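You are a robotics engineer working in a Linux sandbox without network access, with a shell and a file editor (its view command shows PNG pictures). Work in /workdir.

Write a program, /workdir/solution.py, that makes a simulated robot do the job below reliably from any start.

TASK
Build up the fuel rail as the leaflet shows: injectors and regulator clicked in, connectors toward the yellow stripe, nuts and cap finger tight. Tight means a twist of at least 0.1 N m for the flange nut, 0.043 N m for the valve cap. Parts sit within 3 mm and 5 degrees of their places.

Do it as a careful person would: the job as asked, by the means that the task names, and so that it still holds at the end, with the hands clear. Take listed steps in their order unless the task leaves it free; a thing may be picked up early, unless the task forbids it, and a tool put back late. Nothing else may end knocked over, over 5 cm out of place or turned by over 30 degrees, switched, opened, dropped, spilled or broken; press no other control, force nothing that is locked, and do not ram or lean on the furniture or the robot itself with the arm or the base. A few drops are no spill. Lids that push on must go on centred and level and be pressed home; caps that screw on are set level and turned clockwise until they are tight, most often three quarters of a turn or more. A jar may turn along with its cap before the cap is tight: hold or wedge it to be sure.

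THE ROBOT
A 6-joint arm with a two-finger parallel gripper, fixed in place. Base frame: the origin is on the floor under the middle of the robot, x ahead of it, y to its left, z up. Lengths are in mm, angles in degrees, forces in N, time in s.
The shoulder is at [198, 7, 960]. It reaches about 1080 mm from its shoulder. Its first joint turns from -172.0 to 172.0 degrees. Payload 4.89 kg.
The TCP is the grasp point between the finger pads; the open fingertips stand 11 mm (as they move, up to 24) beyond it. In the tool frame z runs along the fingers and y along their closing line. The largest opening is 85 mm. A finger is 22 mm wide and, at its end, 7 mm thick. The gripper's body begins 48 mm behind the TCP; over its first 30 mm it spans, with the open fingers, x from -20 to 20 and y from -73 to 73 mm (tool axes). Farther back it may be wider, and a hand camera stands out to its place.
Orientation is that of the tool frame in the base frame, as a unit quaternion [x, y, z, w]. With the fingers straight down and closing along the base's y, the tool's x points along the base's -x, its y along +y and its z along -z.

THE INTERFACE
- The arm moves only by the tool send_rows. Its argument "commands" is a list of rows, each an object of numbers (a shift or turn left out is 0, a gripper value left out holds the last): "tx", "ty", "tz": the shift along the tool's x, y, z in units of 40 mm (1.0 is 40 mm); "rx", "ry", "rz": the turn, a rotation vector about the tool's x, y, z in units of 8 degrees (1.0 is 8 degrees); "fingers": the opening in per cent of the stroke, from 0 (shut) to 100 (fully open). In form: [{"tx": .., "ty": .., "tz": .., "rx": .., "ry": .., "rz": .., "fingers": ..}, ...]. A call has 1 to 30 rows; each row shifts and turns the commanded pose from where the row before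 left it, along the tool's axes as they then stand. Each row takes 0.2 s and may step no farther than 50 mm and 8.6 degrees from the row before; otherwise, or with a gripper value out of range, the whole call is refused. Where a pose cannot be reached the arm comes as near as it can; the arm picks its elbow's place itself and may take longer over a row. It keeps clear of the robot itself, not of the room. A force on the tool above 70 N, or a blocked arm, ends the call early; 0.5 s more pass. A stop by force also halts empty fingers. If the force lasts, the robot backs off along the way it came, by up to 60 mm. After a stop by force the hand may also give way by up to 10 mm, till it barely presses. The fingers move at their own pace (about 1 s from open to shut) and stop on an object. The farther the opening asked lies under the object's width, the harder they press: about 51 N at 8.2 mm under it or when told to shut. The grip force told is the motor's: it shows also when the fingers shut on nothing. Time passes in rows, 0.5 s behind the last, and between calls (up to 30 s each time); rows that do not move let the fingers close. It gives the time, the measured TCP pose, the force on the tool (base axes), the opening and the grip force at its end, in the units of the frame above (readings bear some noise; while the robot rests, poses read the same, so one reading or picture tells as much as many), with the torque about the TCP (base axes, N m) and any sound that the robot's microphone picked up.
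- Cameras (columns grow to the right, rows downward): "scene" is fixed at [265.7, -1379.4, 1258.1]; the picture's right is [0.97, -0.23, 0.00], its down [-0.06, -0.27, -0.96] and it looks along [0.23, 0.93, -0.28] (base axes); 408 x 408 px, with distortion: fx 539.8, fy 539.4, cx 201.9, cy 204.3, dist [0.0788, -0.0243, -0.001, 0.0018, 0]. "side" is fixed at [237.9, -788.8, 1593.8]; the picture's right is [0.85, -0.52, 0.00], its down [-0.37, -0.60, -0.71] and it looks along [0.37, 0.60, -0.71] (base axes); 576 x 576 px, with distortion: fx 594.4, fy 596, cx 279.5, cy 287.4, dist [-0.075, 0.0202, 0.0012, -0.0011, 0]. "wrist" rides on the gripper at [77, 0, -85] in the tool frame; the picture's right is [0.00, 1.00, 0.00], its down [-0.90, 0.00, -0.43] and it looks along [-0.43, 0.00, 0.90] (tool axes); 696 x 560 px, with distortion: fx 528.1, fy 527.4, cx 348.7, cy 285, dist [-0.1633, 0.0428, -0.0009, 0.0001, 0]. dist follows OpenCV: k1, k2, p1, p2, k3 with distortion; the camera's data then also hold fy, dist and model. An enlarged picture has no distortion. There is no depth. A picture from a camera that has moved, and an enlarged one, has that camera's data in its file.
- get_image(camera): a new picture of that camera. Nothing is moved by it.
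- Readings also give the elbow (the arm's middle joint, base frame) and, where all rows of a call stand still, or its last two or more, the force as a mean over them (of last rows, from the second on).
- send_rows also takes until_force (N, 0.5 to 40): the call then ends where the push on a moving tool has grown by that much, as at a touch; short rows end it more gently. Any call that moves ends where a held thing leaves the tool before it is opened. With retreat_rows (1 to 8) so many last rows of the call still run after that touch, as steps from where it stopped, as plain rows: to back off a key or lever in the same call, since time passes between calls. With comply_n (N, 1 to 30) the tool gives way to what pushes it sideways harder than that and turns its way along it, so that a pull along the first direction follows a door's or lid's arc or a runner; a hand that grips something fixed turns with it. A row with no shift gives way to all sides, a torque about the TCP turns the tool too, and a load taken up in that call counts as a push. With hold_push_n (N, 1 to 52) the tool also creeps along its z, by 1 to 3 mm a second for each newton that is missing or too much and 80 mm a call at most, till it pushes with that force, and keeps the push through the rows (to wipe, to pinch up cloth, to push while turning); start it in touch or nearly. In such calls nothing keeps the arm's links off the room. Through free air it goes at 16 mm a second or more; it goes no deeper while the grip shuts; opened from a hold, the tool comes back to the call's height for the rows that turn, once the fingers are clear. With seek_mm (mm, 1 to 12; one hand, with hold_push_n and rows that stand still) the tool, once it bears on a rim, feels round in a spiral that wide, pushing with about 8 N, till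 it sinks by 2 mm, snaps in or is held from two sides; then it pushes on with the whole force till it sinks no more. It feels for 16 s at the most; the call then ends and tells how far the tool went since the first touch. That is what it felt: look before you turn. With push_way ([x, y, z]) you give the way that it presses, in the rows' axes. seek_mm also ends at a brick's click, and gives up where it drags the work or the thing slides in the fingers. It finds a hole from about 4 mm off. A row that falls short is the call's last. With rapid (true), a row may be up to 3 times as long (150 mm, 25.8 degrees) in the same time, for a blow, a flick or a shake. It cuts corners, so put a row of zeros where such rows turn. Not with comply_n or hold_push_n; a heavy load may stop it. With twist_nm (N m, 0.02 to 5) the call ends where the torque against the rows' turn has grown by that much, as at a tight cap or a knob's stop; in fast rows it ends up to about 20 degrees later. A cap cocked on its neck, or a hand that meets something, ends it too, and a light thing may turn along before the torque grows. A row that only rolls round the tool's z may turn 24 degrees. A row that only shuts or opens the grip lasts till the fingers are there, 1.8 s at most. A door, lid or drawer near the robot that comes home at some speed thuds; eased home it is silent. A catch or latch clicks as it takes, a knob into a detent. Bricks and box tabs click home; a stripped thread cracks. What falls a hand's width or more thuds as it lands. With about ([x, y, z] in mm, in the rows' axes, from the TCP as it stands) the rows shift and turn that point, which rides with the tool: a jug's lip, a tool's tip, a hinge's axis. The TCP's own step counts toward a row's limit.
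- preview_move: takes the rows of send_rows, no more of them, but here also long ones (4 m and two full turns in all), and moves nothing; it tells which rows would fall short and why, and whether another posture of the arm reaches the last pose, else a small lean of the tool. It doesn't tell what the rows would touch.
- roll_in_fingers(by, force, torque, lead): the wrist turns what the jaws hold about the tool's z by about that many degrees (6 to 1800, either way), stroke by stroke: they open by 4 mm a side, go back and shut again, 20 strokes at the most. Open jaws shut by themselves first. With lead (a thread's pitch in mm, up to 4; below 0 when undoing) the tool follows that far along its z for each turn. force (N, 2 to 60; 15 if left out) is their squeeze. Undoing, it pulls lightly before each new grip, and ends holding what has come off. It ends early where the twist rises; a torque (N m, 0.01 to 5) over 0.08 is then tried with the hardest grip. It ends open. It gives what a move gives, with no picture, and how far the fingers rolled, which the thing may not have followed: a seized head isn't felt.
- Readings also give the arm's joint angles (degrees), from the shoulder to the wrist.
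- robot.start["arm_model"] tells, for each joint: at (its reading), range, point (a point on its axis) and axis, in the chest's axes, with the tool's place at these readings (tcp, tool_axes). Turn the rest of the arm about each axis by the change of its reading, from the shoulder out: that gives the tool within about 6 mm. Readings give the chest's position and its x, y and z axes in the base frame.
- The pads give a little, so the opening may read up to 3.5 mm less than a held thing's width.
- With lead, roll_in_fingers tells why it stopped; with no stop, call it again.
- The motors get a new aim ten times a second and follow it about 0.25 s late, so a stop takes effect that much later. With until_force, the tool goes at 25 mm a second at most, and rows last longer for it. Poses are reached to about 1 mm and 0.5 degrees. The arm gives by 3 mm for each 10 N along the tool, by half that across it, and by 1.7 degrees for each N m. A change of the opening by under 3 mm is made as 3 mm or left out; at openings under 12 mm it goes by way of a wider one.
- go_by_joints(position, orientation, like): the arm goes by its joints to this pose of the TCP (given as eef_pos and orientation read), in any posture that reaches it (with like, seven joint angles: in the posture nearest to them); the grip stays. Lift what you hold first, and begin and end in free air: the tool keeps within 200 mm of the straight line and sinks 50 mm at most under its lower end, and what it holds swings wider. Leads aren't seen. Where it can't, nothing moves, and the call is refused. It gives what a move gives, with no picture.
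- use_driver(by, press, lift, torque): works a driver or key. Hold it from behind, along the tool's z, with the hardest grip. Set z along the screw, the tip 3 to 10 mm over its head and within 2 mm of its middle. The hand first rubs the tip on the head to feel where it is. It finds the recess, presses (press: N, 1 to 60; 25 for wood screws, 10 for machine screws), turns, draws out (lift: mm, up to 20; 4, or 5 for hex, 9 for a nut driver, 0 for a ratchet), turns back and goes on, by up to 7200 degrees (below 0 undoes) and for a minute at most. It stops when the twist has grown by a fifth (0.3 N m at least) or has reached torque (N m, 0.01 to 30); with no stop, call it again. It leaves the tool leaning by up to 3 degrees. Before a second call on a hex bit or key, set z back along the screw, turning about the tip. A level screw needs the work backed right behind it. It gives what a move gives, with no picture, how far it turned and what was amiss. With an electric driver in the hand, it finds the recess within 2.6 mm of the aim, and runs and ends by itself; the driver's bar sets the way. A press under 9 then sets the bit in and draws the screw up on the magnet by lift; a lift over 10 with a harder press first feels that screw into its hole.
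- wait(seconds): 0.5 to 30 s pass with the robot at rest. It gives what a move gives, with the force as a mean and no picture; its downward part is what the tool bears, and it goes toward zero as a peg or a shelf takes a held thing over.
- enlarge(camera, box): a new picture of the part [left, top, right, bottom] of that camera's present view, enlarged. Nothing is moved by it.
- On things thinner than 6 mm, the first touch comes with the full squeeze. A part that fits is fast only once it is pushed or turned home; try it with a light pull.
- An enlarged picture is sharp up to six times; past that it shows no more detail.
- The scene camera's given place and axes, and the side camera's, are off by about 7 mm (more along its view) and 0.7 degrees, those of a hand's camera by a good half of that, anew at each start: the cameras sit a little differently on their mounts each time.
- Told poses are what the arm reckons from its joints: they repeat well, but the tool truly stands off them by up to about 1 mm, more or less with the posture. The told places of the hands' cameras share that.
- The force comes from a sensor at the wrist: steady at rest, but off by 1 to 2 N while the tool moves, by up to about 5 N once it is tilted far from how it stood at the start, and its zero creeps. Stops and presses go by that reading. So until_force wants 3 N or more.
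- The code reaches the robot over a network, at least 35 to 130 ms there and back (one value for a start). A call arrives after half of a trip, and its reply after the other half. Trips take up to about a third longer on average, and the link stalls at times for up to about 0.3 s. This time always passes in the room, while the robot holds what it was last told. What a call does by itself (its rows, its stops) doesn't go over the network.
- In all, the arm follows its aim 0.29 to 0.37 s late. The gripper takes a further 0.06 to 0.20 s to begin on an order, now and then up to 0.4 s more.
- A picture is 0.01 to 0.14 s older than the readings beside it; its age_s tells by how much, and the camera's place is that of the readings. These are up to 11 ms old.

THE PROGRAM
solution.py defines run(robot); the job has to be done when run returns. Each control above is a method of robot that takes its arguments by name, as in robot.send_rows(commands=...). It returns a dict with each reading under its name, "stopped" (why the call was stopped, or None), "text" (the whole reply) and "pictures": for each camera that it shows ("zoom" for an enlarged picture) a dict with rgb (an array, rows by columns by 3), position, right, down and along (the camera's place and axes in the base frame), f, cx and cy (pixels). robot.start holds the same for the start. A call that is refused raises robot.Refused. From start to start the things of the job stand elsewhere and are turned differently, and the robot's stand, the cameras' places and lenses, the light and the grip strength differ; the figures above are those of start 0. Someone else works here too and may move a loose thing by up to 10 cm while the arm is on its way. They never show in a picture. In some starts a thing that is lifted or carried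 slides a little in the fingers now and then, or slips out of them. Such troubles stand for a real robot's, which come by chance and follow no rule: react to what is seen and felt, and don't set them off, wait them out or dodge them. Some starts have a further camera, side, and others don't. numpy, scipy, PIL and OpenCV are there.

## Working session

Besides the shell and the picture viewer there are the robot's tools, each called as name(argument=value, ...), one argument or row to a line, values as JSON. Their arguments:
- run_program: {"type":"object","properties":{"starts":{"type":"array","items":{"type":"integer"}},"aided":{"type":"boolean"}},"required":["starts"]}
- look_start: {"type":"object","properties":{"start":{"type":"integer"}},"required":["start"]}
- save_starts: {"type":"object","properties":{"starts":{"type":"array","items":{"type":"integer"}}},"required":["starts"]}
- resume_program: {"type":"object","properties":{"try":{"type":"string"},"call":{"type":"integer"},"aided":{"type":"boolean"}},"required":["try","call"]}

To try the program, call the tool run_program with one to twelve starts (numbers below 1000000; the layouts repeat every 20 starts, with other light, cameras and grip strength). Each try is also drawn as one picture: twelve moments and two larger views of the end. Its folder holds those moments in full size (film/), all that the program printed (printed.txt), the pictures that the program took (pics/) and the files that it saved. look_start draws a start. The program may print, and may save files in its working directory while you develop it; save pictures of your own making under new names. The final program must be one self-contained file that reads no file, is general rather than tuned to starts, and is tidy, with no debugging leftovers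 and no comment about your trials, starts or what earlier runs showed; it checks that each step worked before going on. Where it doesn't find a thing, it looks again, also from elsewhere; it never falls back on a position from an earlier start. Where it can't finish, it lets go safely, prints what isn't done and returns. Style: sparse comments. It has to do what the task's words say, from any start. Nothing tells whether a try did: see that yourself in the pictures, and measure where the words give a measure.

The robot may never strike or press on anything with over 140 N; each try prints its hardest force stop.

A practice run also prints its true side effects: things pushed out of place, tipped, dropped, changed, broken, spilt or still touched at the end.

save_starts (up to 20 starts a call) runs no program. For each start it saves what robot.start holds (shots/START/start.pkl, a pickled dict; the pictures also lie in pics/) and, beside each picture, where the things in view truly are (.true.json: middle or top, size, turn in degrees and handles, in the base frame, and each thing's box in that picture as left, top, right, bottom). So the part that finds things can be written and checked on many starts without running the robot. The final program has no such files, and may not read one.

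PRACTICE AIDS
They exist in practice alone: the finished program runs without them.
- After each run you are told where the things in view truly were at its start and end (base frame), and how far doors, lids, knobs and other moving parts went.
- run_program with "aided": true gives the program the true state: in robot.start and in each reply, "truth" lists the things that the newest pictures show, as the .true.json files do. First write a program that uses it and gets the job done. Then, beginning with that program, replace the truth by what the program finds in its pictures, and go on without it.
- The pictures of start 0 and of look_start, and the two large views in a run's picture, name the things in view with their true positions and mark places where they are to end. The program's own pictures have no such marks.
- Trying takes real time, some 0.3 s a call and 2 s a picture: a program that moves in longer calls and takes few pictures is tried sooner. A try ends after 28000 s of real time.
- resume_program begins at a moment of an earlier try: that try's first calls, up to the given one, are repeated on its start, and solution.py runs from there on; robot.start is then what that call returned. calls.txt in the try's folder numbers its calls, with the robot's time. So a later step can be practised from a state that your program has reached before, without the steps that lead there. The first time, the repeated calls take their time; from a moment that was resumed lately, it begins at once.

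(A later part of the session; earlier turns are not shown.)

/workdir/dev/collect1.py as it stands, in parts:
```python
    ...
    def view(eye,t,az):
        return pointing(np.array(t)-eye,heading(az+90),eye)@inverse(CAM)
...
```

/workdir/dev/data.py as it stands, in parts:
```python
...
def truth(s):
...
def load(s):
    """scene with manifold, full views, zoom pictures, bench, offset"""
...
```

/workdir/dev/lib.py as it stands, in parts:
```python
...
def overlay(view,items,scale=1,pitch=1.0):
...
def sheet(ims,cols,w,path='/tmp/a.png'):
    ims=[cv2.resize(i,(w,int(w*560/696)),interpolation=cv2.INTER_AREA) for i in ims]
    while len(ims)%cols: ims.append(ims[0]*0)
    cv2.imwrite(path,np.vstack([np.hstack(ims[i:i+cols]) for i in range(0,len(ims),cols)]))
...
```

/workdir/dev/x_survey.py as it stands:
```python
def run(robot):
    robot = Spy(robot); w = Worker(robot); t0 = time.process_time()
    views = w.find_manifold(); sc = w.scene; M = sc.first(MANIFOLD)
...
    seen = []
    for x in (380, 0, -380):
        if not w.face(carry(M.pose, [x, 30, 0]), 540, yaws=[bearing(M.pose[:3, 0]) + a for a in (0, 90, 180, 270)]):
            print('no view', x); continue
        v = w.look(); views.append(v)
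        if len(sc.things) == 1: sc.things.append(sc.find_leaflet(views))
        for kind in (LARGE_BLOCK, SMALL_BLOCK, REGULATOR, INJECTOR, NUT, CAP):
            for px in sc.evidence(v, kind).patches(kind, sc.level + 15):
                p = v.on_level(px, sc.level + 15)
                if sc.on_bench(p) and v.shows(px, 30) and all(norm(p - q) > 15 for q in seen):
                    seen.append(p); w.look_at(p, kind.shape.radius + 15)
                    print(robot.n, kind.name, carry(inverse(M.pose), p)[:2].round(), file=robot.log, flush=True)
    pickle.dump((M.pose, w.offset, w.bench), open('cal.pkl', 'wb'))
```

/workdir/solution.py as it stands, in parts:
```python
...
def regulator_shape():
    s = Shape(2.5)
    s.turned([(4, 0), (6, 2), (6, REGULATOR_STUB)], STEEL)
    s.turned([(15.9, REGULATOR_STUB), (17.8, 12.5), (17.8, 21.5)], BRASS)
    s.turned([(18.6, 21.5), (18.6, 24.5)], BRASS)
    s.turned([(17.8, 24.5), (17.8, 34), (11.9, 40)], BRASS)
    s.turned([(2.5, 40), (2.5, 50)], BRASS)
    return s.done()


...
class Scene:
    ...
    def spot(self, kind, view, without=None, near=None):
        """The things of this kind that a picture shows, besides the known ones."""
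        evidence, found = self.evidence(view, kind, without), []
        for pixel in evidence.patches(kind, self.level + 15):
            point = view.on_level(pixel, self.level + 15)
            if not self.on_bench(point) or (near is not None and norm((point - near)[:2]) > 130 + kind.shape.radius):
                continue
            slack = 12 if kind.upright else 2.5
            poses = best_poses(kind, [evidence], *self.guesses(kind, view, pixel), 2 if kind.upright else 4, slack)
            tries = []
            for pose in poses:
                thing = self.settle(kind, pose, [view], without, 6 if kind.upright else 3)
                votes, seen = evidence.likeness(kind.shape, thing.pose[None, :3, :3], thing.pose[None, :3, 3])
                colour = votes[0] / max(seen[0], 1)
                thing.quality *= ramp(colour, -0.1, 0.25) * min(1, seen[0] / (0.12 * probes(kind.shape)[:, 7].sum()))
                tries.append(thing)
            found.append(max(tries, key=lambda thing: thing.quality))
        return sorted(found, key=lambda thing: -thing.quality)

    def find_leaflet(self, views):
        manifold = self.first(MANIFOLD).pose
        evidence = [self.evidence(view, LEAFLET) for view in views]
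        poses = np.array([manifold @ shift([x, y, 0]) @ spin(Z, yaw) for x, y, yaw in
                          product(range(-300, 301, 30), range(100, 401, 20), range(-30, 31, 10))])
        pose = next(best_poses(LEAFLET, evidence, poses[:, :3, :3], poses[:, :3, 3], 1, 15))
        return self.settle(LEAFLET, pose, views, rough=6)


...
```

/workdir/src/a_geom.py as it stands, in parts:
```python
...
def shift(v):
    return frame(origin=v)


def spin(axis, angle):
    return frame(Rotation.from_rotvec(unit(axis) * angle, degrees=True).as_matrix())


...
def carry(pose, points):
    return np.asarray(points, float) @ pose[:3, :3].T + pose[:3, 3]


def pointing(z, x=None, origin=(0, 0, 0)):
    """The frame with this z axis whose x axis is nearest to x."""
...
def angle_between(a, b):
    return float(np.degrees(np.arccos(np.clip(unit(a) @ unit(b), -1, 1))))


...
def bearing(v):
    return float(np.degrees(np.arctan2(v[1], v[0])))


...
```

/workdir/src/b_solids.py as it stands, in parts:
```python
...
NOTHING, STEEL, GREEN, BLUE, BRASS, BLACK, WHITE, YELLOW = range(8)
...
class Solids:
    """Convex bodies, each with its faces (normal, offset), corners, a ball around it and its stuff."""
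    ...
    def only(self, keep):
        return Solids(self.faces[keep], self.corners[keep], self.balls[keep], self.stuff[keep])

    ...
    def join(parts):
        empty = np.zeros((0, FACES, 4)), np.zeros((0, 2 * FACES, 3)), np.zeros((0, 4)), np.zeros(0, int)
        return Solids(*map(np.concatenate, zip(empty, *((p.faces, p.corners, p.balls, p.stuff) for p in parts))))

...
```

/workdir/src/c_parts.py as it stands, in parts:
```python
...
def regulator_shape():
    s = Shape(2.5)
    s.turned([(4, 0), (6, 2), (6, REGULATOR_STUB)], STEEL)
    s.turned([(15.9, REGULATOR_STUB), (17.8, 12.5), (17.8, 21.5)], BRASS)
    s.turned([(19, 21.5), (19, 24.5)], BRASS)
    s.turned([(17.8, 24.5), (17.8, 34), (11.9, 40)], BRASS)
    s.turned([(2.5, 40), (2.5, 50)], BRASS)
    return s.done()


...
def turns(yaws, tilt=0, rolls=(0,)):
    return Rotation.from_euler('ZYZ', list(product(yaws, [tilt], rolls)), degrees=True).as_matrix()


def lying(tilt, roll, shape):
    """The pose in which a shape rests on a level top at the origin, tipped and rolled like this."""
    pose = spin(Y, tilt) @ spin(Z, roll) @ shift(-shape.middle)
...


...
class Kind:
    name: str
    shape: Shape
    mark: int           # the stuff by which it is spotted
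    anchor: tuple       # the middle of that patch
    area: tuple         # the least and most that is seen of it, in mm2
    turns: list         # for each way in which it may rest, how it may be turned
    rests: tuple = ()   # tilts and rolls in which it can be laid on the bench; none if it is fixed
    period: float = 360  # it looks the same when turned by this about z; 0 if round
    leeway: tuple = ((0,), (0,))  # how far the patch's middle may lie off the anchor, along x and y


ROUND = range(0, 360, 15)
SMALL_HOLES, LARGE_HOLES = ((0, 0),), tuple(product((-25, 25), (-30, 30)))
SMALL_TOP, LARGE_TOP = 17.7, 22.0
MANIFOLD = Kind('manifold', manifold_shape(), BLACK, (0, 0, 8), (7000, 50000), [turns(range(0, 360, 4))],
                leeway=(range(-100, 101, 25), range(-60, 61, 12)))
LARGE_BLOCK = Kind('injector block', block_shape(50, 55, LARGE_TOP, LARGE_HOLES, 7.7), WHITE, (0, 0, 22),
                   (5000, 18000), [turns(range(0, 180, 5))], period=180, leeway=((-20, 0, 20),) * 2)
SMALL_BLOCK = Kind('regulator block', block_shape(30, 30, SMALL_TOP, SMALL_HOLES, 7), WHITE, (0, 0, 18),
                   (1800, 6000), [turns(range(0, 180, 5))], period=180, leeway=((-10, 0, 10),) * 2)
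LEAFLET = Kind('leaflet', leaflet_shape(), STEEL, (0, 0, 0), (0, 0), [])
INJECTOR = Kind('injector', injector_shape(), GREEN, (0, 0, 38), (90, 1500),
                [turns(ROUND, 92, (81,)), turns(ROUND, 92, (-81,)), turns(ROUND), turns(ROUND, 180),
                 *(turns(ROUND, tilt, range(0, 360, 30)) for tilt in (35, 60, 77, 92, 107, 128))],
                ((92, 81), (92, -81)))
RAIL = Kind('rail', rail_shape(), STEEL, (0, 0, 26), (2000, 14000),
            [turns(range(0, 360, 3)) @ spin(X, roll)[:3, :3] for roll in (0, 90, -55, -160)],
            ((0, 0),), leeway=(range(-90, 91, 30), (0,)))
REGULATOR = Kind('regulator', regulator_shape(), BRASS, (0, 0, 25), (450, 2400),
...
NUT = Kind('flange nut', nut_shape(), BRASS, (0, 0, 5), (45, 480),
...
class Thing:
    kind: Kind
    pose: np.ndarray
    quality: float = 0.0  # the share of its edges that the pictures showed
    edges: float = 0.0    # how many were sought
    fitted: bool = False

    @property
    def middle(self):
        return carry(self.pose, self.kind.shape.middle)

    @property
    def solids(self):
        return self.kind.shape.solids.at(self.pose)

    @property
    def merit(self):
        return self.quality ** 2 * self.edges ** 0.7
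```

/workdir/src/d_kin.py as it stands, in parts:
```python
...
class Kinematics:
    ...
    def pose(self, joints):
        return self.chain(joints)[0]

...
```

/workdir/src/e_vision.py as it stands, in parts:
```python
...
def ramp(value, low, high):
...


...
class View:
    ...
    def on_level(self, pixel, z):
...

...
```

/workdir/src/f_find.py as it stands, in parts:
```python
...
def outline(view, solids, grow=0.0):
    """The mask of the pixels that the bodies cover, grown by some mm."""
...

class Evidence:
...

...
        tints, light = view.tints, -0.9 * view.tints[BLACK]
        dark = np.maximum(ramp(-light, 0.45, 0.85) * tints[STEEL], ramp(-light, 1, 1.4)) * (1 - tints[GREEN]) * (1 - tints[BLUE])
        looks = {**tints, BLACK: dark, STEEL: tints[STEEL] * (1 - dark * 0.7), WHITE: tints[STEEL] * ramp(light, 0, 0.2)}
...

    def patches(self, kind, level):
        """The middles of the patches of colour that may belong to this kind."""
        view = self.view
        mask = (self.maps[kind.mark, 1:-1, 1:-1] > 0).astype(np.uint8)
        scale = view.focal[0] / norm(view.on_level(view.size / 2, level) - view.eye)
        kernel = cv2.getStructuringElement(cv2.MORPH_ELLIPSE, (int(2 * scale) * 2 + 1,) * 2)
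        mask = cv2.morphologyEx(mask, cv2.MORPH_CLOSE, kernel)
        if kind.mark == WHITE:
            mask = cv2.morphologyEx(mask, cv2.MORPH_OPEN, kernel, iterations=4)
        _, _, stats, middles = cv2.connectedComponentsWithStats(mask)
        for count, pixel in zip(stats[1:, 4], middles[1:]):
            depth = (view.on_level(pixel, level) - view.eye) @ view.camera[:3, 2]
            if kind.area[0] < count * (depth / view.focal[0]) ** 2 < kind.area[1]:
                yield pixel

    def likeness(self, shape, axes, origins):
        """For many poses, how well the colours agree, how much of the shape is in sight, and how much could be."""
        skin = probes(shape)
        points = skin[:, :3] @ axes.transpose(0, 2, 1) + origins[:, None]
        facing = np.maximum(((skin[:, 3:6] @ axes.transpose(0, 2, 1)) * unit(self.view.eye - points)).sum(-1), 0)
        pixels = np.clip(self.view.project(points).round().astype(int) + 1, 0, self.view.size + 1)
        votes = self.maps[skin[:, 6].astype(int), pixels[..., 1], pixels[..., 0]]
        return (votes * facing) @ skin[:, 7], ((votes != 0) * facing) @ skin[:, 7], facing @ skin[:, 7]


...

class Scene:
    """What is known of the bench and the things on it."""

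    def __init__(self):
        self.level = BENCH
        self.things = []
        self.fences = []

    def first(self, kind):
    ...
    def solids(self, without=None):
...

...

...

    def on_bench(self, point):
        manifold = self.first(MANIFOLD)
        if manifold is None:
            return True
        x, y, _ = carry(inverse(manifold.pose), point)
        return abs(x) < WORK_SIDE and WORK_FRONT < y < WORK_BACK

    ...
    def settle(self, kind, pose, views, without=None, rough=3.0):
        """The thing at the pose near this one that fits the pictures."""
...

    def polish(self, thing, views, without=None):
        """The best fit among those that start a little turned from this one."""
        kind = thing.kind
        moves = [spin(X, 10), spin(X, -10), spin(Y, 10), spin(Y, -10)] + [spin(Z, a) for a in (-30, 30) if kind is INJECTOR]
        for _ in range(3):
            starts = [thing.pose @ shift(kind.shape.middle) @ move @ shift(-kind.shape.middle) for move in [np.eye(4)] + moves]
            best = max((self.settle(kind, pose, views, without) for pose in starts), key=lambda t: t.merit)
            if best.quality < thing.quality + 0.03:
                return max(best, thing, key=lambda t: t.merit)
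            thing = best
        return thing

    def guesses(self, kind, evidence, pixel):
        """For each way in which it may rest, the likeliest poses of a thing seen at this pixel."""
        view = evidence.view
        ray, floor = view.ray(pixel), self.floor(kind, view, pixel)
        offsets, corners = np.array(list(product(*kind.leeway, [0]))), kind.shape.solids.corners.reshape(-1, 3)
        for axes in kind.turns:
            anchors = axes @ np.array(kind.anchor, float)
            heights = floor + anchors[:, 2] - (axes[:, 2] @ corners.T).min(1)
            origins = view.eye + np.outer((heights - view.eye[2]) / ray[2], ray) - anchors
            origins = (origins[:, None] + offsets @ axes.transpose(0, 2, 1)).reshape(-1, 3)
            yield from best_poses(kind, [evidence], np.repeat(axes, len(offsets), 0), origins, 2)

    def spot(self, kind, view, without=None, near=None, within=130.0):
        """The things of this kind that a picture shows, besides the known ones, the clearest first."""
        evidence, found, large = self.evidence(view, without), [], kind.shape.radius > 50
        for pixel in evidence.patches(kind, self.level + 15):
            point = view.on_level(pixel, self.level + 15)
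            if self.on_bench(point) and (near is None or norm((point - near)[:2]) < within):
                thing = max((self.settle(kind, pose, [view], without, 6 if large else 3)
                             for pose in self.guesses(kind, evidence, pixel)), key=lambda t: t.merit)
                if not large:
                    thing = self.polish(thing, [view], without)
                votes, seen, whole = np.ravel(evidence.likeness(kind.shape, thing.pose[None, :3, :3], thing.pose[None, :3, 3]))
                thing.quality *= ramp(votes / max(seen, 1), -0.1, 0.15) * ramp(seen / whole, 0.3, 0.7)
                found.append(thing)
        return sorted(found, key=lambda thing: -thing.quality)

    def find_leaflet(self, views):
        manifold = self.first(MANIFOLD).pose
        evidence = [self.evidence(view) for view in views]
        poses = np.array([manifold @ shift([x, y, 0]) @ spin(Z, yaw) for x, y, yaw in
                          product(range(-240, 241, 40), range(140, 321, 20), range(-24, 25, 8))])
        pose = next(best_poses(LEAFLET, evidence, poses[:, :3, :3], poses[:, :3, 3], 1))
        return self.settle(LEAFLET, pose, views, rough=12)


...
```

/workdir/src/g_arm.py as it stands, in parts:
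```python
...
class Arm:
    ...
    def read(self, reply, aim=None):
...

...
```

View /tmp/a.png

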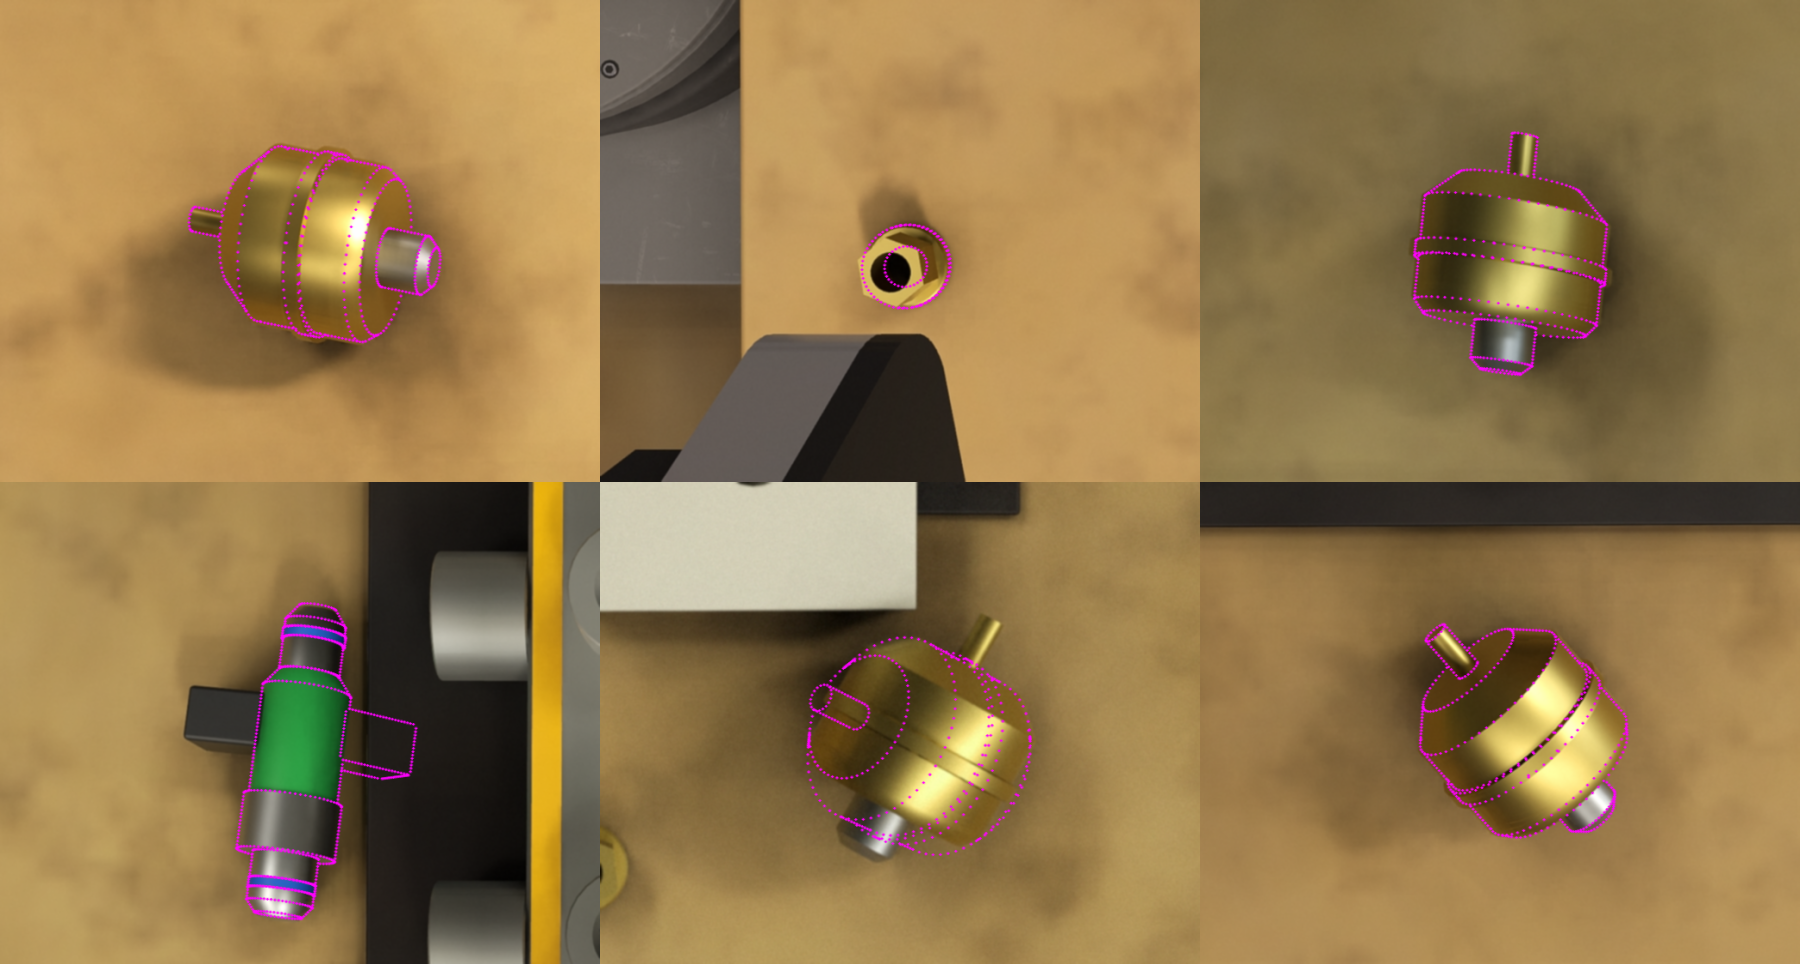

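```bash
cd /workdir && python3 - <<'E'
p='src/f_find.py'; s=open(p).read()
a=s.index('class Evidence'); b=s.index('    def patches')
s=s[:a]+'''class Evidence:
    """For each stuff and pixel of a picture, how much it speaks for that stuff where no known thing accounts for it."""

    def __init__(self, view, screens, known):
        tints, light = view.tints, -0.9 * view.tints[BLACK]
        dark = np.maximum(ramp(-light, 0.45, 0.85) * tints[STEEL], ramp(-light, 1, 1.4)) * (1 - tints[GREEN]) * (1 - tints[BLUE])
        looks = {**tints, BLACK: dark, STEEL: tints[STEEL] * (1 - dark * 0.7), WHITE: tints[STEEL] * ramp(light, 0, 0.2)}
        maps = np.stack([looks[stuff] - 0.4 for stuff in sorted(looks)])
        for alike in ([STEEL, BLACK, WHITE], [BRASS, YELLOW], [GREEN], [BLUE]):
            taken = outline(view, known.only(np.isin(known.stuff, alike)), 1.5)
            maps[alike] = np.where(taken, np.minimum(maps[alike], -0.01), maps[alike])
        self.view, self.maps = view, np.pad(maps * ~outline(view, screens, 1), ((0, 0), (1, 1), (1, 1)))

'''+s[b:]
a=s.index('    def evidence('); b=s.index('    def on_bench')
s=s[:a]+'''    def evidence(self, view, without=None):
        leaflet = [thing.solids for thing in self.things if thing.kind is LEAFLET]
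        return Evidence(view, Solids.join([view.hand, *leaflet]), self.solids(without))

'''+s[b:]
s=s.replace("self.evidence(view, kind, without), []","self.evidence(view, without), []").replace("self.evidence(view, LEAFLET)","self.evidence(view)")
s=s.replace(" + [spin(Z, a) for a in (-40, 40, 180) if kind is INJECTOR]"," + [spin(Z, a) for a in (-30, 30) if kind is INJECTOR]")
open(p,'w').write(s)
p='src/c_parts.py'; s=open(p).read()
s=s.replace("[turns(ROUND, 92, (-81, 81)), turns(ROUND)","[turns(ROUND, 92, (81,)), turns(ROUND, 92, (-81,)), turns(ROUND)")
s=s.replace("[turns(ROUND, tilt) for tilt in (90, 0, 45, 68, 112, 140)], ((90, 0),), period=0)","[*(turns(range(yaw, yaw + 40, 10), 90) for yaw in range(0, 360, 40)),\n                  *(turns(ROUND, tilt) for tilt in (0, 45, 68, 112, 140))], ((90, 0),), period=0)")
s=s.replace("[(18.6, 21.5), (18.6, 24.5)]","[(19, 21.5), (19, 24.5)]")
open(p,'w').write(s)
E
sed -i 's/sc.evidence(v,kind)/sc.evidence(v)/' /tmp/r.py dev/x_survey.py; cp /tmp/z.py dev/t_zoom.py; cp /tmp/r.py dev/t_recall.py; python3 /tmp/z.py inj,reg | grep -o "^[0-9]*:\|\[[^]]*BAD\]\|MISS" | tr '\n' ' '; echo; python3 /tmp/r.py
```

```text
0: 4: 1: 2: 3: 5: 6: 7: 10: 12: 13: 16: 17: 
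0: inj 0.75 [-366.    0.   11.] reg 0.82,0.73,0.02 [270.  50.   9.] rai 0.65,0.65,0.00 err [ 0. -2. -1.] tilt 5 yaw -1 | reg 2 false 4 | inj 2211 false 0 | fla 21 false 23 | val 2 false 0 4.6
4: inj 0.78,0.60 [-366.   -1.   11.] reg 0.77,0.65,0.03 [270.  51.   9.] rai 0.60,0.54,0.09 err [-1. -1. -1.] tilt 3 yaw 1 | reg 1 false 0 | inj 2212 false 0 | fla 22 false 26 | val 1 false 0 5.0
1: inj 0.86 [-365.    0.   11.] reg 0.88,0.73,0.23 [270.  50.   9.] rai 0.54,0.08,0.07 err [ 0.  0. -1.] tilt 0 yaw -0 | reg 2 false 0 | inj 2211 false 0 | fla 21 false 20 | val 1 false 0 5.1
2: inj 0.75 [-366.    1.   11.] reg 0.77,0.71,0.04 [270.  50.   9.] rai 0.25,0.10,0.05 err [ 1. -5. -1.] tilt 3 yaw 1 | reg 2 false 1 | inj 2112 false 0 | fla 22 false 26 | val 1 false 0 4.7
3: inj 0.81,0.00 [-366.    1.   11.] reg 0.89,0.04,0.00 [270.  50.   9.] rai 0.65,0.56,0.01 err [ 1. -0. -1.] tilt 4 yaw 1 | reg 1 false 4 | inj 1211 false 0 | fla 11 false 32 | val 2 false 0 4.2
5: inj 0.71 [-366.    0.   11.] reg 0.79,0.76,0.06 [270.  50.   9.] rai 0.62,0.25,0.07 err [-30. -31.   2.] tilt 94 yaw -179 | reg 1 false 0 | inj 1221 false 0 | fla 22 false 35 | val 1 false 0 4.8
6: inj 0.66 [-364.   -0.   11.] reg 0.84,0.71 [270.  51.   9.] rai 0.50 err [-0.  0. -2.] tilt 3 yaw -0 | reg 2 false 2 | inj 1122 false 0 | fla 21 false 13 | val 1 false 0 3.0
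7: inj 0.84,0.00 [-365.    0.   11.] reg 0.78,0.23,0.02 [270.  50.   9.] rai 0.58,0.54,0.02 err [-1. -0. -3.] tilt 4 yaw 0 | reg 2 false 5 | inj 1211 false 0 | fla 11 false 38 | val 2 false 0 4.1
10: inj 0.68 [-365.    0.   11.] reg 0.72,0.64,0.03 [269.  50.   9.] rai 0.60,0.41,0.02 err [-1.  0. -2.] tilt 2 yaw 0 | reg 1 false 0 | inj 1121 false 0 | fla 22 false 16 | val 1 false 0 4.7
12: inj 0.58,0.49,0.00 [-365.    0.   11.] reg 0.56,0.50,0.02 [270.  51.   9.] rai 0.51,0.35,0.05 err [-1. -1. -3.] tilt 5 yaw 0 | reg 2 false 1 | inj 2112 false 0 | fla 12 false 34 | val 1 false 0 4.4
13: inj 0.50,0.25,0.00 [-365.   -0.   11.] reg 0.76,0.70,0.00 [270.  50.   9.] rai 0.56,0.49,0.07 err [-0.  0. -3.] tilt 6 yaw 1 | reg 2 false 5 | inj 2222 false 0 | fla 22 false 32 | val 2 false 0 4.4
16: inj 0.64,0.00 [-365.   -1.   11.] reg 0.68,0.62,0.02 [270.  52.   9.] rai 0.50,0.49,0.01 err [-0. -1. -3.] tilt 2 yaw -1 | reg 1 false 5 | inj 1221 false 0 | fla 12 false 27 | val 1 false 0 4.3
17: inj 0.94 [-365.    1.   11.] reg 0.97,0.85,0.03 [270.  50.   9.] rai 0.65,0.55,0.07 err [ 0. -2. -2.] tilt 3 yaw 0 | reg 2 false 1 | inj 2121 false 0 | fla 22 false 22 | val 2 false 0 4.1
```

```bash
cd /workdir && python3 - <<'E'
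p='src/f_find.py'; s=open(p).read()
a=s.index("        _, _, stats, middles = cv2.connectedComponentsWithStats(mask)"); b=s.index('    def likeness')
s=s[:a]+'''        _, labels, stats, middles = cv2.connectedComponentsWithStats(mask)
        deep = self.maps[YELLOW, 1:-1, 1:-1] > -0.1 if kind.mark == BRASS else mask
        for count, core, pixel in zip(stats[1:, 4], np.bincount(labels.ravel(), deep.ravel())[1:], middles[1:]):
            size = ((view.on_level(pixel, level) - view.eye) @ view.camera[:3, 2] / view.focal[0]) ** 2
            if kind.area[0] < count * size < kind.area[1] and core * size > kind.area[0] / 3:
                yield pixel

'''+s[b:]
a=s.index('    def polish('); b=s.index('    def guesses')
s=s[:a]+'''    def polish(self, thing, view, without=None):
        """The best fit among those that start turned from this one."""
        kind = thing.kind
        for _ in range(3):
            starts = [thing.pose @ variant for variant in kind.variants]
            if kind is RAIL:
                starts = [slid(kind, pose, view, self.level) for pose in starts]
            best = max((self.settle(kind, pose, [view], without) for pose in starts), key=lambda t: t.merit)
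            if best.merit < 1.1 * thing.merit:
                return max(best, thing, key=lambda t: t.merit)
            thing = best
        return thing

    def rest(self, thing, view):
        """Makes good what a single picture leaves open: the thing's distance, and a slight tilt."""
        kind, middle = thing.kind, thing.middle
        if angle_between(thing.pose[:3, 2], Z) < (8 if kind is RAIL else 5):
            thing.pose = pointing(Z, thing.pose[:3, 0], middle) @ shift(-kind.shape.middle)
        if foot(kind, thing.pose) < self.level + 3:
            thing.pose = slid(kind, thing.pose, view, self.level)
        return thing

'''+s[b:]
s=s.replace("""                if not large:
                    thing = self.polish(thing, [view], without)
""","""                if kind.rests:
                    thing = self.polish(thing, view, without)
""")
s=s.replace('''class Scene:''','''def foot(kind, pose):
    return carry(pose, kind.shape.points)[:, 2].min()


def slid(kind, pose, view, level):
    """The pose, moved along the line of sight until the thing's foot is at this level."""
    sight = carry(pose, kind.shape.middle) - view.eye
    return shift(sight * (level - foot(kind, pose)) / sight[2]) @ pose


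def turned_like(kind, pose, other):
    """Of the poses in which the thing looks the same, the one nearest to another."""
    roll = bearing(pose[:3, :3].T @ other[:3, 0])
    return pose @ spin(Z, kind.period * round(roll / kind.period) if kind.period else roll)


class Scene:''')
open(p,'w').write(s)
p='src/c_parts.py'; s=open(p).read()
s=s.replace('''along x and y

''','''along x and y

    @property
    def variants(self):
        """Small turns of it, or for the rail the turns that leave its bar in place."""
        if self is RAIL:
            pivot, moves = 23.5 * Z, [spin(Z, yaw) @ spin(X, roll) for yaw, roll in product((0, 180), (0, 90, 180, 270))]
        else:
            pivot, moves = self.shape.middle, [spin(axis, 10) for axis in (X, -X, Y, -Y)]
            moves += [spin(Z, roll) for roll in ((0, -30, 30) if self.period else (0,))]
        return [shift(pivot) @ move @ shift(-pivot) for move in moves]

''',1)
s=s.replace("    fitted: bool = False\n","    seen_from: float = np.inf\n    seat: object = None   # where it was put\n    fitted: bool = False\n")
open(p,'w').write(s)
E
python3 /tmp/r.py | cut -c1-200
```

```text
0: inj 0.75 [-366.    0.   11.] reg 0.82,0.73,0.02 [270.  50.   9.] rai 0.65,0.65,0.00 err [ 0. -2. -0.] tilt 4 yaw -1 | reg 2 false 0 | inj 2211 false 0 | fla 21 false 0 | val 2 false 0 5.7
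4: inj 0.78,0.60 [-366.   -1.   11.] reg 0.77,0.65,0.03 [270.  51.   9.] rai 0.60,0.58,0.09 err [-1. -0.  2.] tilt 4 yaw 1 | reg 1 false 0 | inj 2212 false 0 | fla 22 false 3 | val 1 false 0 7.1
1: inj 0.86 [-365.    0.   11.] reg 0.88,0.73,0.23 [270.  50.   9.] rai 0.54,0.08,0.07 err [ 0.  0. -1.] tilt 0 yaw -0 | reg 2 false 0 | inj 2211 false 0 | fla 21 false 0 | val 1 false 0 6.6
2: inj 0.75 [-366.    1.   11.] reg 0.77,0.71,0.04 [270.  50.   9.] rai 0.26,0.10,0.04 err [ 2. -6.  2.] tilt 4 yaw 1 | reg 2 false 0 | inj 2112 false 0 | fla 22 false 1 | val 1 false 0 6.2
3: inj 0.81,0.00 [-366.    1.   11.] reg 0.89,0.04,0.00 [270.  50.   9.] rai 0.65,0.56,0.00 err [ 1. -0. -1.] tilt 4 yaw 1 | reg 1 false 0 | inj 1211 false 0 | fla 11 false 0 | val 2 false 0 5.1
5: inj 0.71 [-366.    0.   11.] reg 0.79,0.76,0.06 [270.  50.   9.] rai 0.62,0.29,0.08 err [-30. -31.   2.] tilt 94 yaw -179 | reg 1 false 0 | inj 1221 false 0 | fla 22 false 3 | val 1 false 0 6.9
6: inj 0.66 [-364.   -0.   11.] reg 0.84,0.71 [270.  51.   9.] rai 0.50 err [-0.  0. -2.] tilt 3 yaw -0 | reg 2 false 0 | inj 1122 false 0 | fla 21 false 0 | val 1 false 0 3.3
7: inj 0.84,0.00 [-365.    0.   11.] reg 0.78,0.23,0.02 [270.  50.   9.] rai 0.64,0.58,0.02 err [ 0. -2. -1.] tilt 3 yaw 0 | reg 2 false 0 | inj 1211 false 0 | fla 11 false 1 | val 2 false 0 5.9
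10: inj 0.68 [-365.    0.   11.] reg 0.72,0.64,0.03 [269.  50.   9.] rai 0.60,0.41,0.03 err [-1.  0. -2.] tilt 2 yaw 0 | reg 1 false 0 | inj 1121 false 0 | fla 22 false 0 | val 1 false 0 6.5
12: inj 0.58,0.49,0.00 [-365.    0.   11.] reg 0.56,0.50,0.02 [270.  51.   9.] rai 0.52,0.46,0.05 err [-0. -1. -0.] tilt 7 yaw 0 | reg 2 false 0 | inj 2112 false 0 | fla 12 false 0 | val 1 false 0 5.9
13: inj 0.50,0.25,0.00 [-365.   -0.   11.] reg 0.76,0.70,0.00 [270.  50.   9.] rai 0.57,0.56,0.08 err [-0. -1. -1.] tilt 6 yaw 1 | reg 2 false 0 | inj 2222 false 0 | fla 22 false 0 | val 2 false 0 6.2
16: inj 0.64,0.00 [-365.   -1.   11.] reg 0.68,0.62,0.02 [270.  52.   9.] rai 0.50,0.49,0.02 err [-0. -1. -3.] tilt 2 yaw -1 | reg 1 false 0 | inj 1221 false 0 | fla 12 false 2 | val 1 false 0 5.3
17: inj 0.94 [-365.    1.   11.] reg 0.97,0.85,0.03 [270.  50.   9.] rai 0.65,0.55,0.07 err [ 0. -2. -2.] tilt 3 yaw 0 | reg 2 false 0 | inj 2121 false 0 | fla 22 false 0 | val 2 false 0 5.5
```

```bash
cd /workdir
cat > /tmp/q.py <<'E'
exec(open('/workdir/dev/data.py').read())
ims=[]
for s in (5,2):
    sc,V,Zs,bench,off=load(s); M=sc.things[0]; T=truth(s)
    for k,x in ((LARGE_BLOCK,[-365,0,0]),(SMALL_BLOCK,[270,50,0])): sc.things.append(Thing(k,M.pose@shift(x)))
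    t=[t for t in T if t['name']=='fuel rail'][0]
    P=shift([*t['centre'][:2],0])@spin(Z,t['yaw'])@lying(0,0,RAIL.shape); P[2,3]=sc.level
    for v in V[4:]:
        f=sc.spot(RAIL,v); g=sc.settle(RAIL,P,[v]); print(s,[(round(x.quality,2),round(x.edges),round(x.merit,1)) for x in f[:2]],'true',round(g.quality,2),round(g.edges),round(g.merit,1))
        im=overlay(v,[(RAIL.shape,x.pose) for x in f[:1]],scale=1,pitch=3); ims.append(im)
sheet(ims,4,480)
E
python3 /tmp/q.py
```

```text
5 [(np.float64(0.29), 182, np.float64(3.2)), (np.float64(0.08), 179, np.float64(0.2))] true 0.58 182 13.0
5 [(np.float64(0.62), 76, np.float64(8.0))] true 0.51 99 6.5
2 [(np.float64(0.26), 98, np.float64(1.6)), (np.float64(0.04), 173, np.float64(0.0))] true 0.56 94 7.6
2 [(np.float64(0.1), 78, np.float64(0.2)), (np.float64(0.0), 38, np.float64(0.0))] true 0.57 158 11.3
```

View /tmp/a.png

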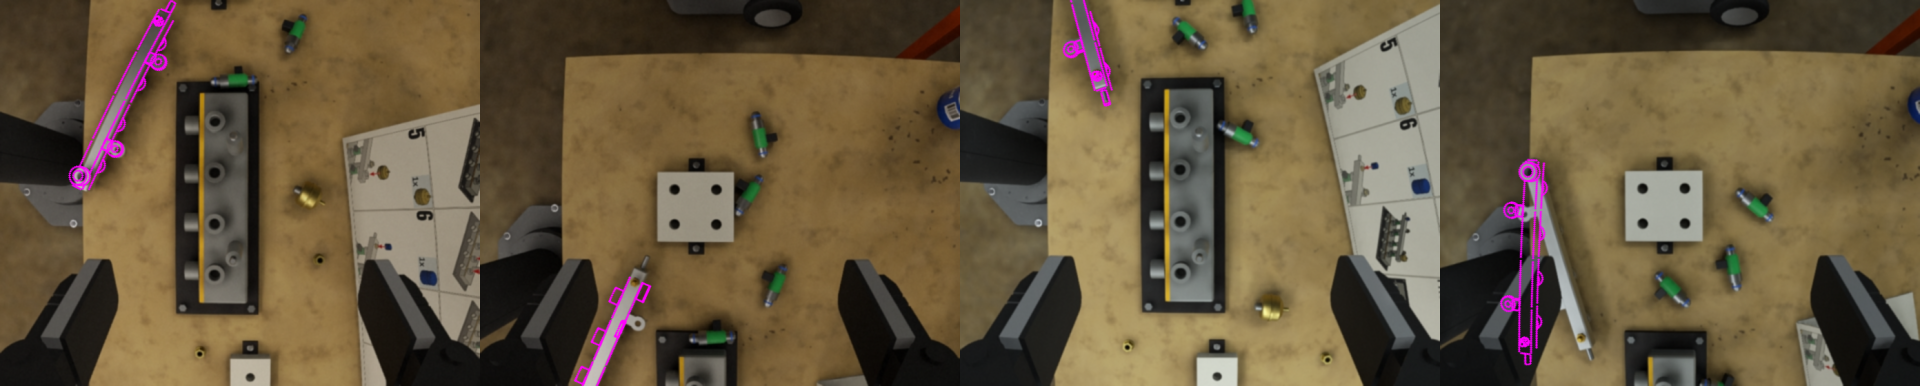

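```bash
cd /workdir && wc -l src/*.py dev/*.py && cat dev/build.sh dev/hook.py dev/x_survey.py
```

```text
  101 src/a_geom.py
  158 src/b_solids.py
  234 src/c_parts.py
   68 src/d_kin.py
  161 src/e_vision.py
  272 src/f_find.py
   45 src/g_arm.py
  173 src/h_plan.py
   77 src/i_sight.py
   53 dev/base.py
   32 dev/collect1.py
   60 dev/collect2.py
   24 dev/data.py
  115 dev/dims.py
   25 dev/hook.py
   31 dev/lib.py
   12 dev/mont.py
   19 dev/t_recall.py
   21 dev/t_zoom.py
   18 dev/x_survey.py
 1699 total
#!/bin/bash
# build.sh [dev script]  -> solution.py
cd /workdir
python3 - "$@" <<'P'
import sys,glob
parts=[open(f).read().strip('\n') for f in sorted(glob.glob('src/*.py'))]
if len(sys.argv)>1: parts+=[open('dev/hook.py').read().strip('\n'),open(sys.argv[1]).read().strip('\n')]
open('solution.py','w').write('\n\n\n'.join(parts)+'\n')
P
python3 -c "import ast;ast.parse(open('/workdir/solution.py').read())"


# ---------------------------------------------------------------- DEV
import pickle, time, os
np.set_printoptions(precision=2, suppress=True, linewidth=200)
class Spy:
    def __init__(self, robot, n=0):
        self._r = robot; self.start = robot.start; self.Refused = robot.Refused; self.n = n; self.last = robot.start
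        self.log = open('log.txt', 'w'); self.shots = {}
    def __getattr__(self, name):
        f = getattr(self._r, name)
        def call(**k):
            r = f(**k); self.n += 1
            a = {x: (len(y) if x == 'commands' and len(y) > 1 else y) for x, y in k.items()}
            if 'eef_pos' in r:
                self.last = r
                extra = [l for l in r['text'].split('\n') if not l.split(':')[0] in ('time_s', 'eef_pos', 'orientation', 'force', 'wrist_torque', 'finger_gap', 'grasp_force', 'joint angles', 'elbow', 'chest position', 'chest axes')]
                print(self.n, r['time_s'], name, a, '->', r['eef_pos'], 'F', r['force'], 'T', r['wrist_torque'], 'gap', r['finger_gap'], r['grasp_force'], 'STOP ' + str(r['stopped']) if r['stopped'] else '', '|', ' '.join(extra), file=self.log, flush=True)
            else:
                print(self.n, name, a, file=self.log, flush=True)
                for p in r.get('pictures', {}).values():
                    self.shots[self.n] = dict({x: y for x, y in p.items() if x != 'rgb'}, eef_pos=self.last['eef_pos'], orientation=self.last['orientation'], gap=self.last['finger_gap'], truth=r.get('truth'))
                    pickle.dump(self.shots, open('shots.pkl', 'wb'))
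            return r
        return call
def run(robot):
    robot = Spy(robot); w = Worker(robot); t0 = time.process_time()
    views = w.find_manifold(); sc = w.scene; M = sc.first(MANIFOLD)
    print('man', file=robot.log, flush=True); 0 and print(M.pose[:3, 3], round(bearing(M.pose[:3, 0]), 1), round(M.quality, 2), difference(np.eye(4), w.offset), robot.n)
    seen = []
    for x in (380, 0, -380):
        if not w.face(carry(M.pose, [x, 30, 0]), 540, yaws=[bearing(M.pose[:3, 0]) + a for a in (0, 90, 180, 270)]):
            print('no view', x); continue
        v = w.look(); views.append(v)
        if len(sc.things) == 1: sc.things.append(sc.find_leaflet(views))
        for kind in (LARGE_BLOCK, SMALL_BLOCK, REGULATOR, INJECTOR, NUT, CAP):
            for px in sc.evidence(v, kind).patches(kind, sc.level + 15):
                p = v.on_level(px, sc.level + 15)
                if sc.on_bench(p) and v.shows(px, 30) and all(norm(p - q) > 15 for q in seen):
                    seen.append(p); w.look_at(p, kind.shape.radius + 15)
                    print(robot.n, kind.name, carry(inverse(M.pose), p)[:2].round(), file=robot.log, flush=True)
    pickle.dump((M.pose, w.offset, w.bench), open('cal.pkl', 'wb'))
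```

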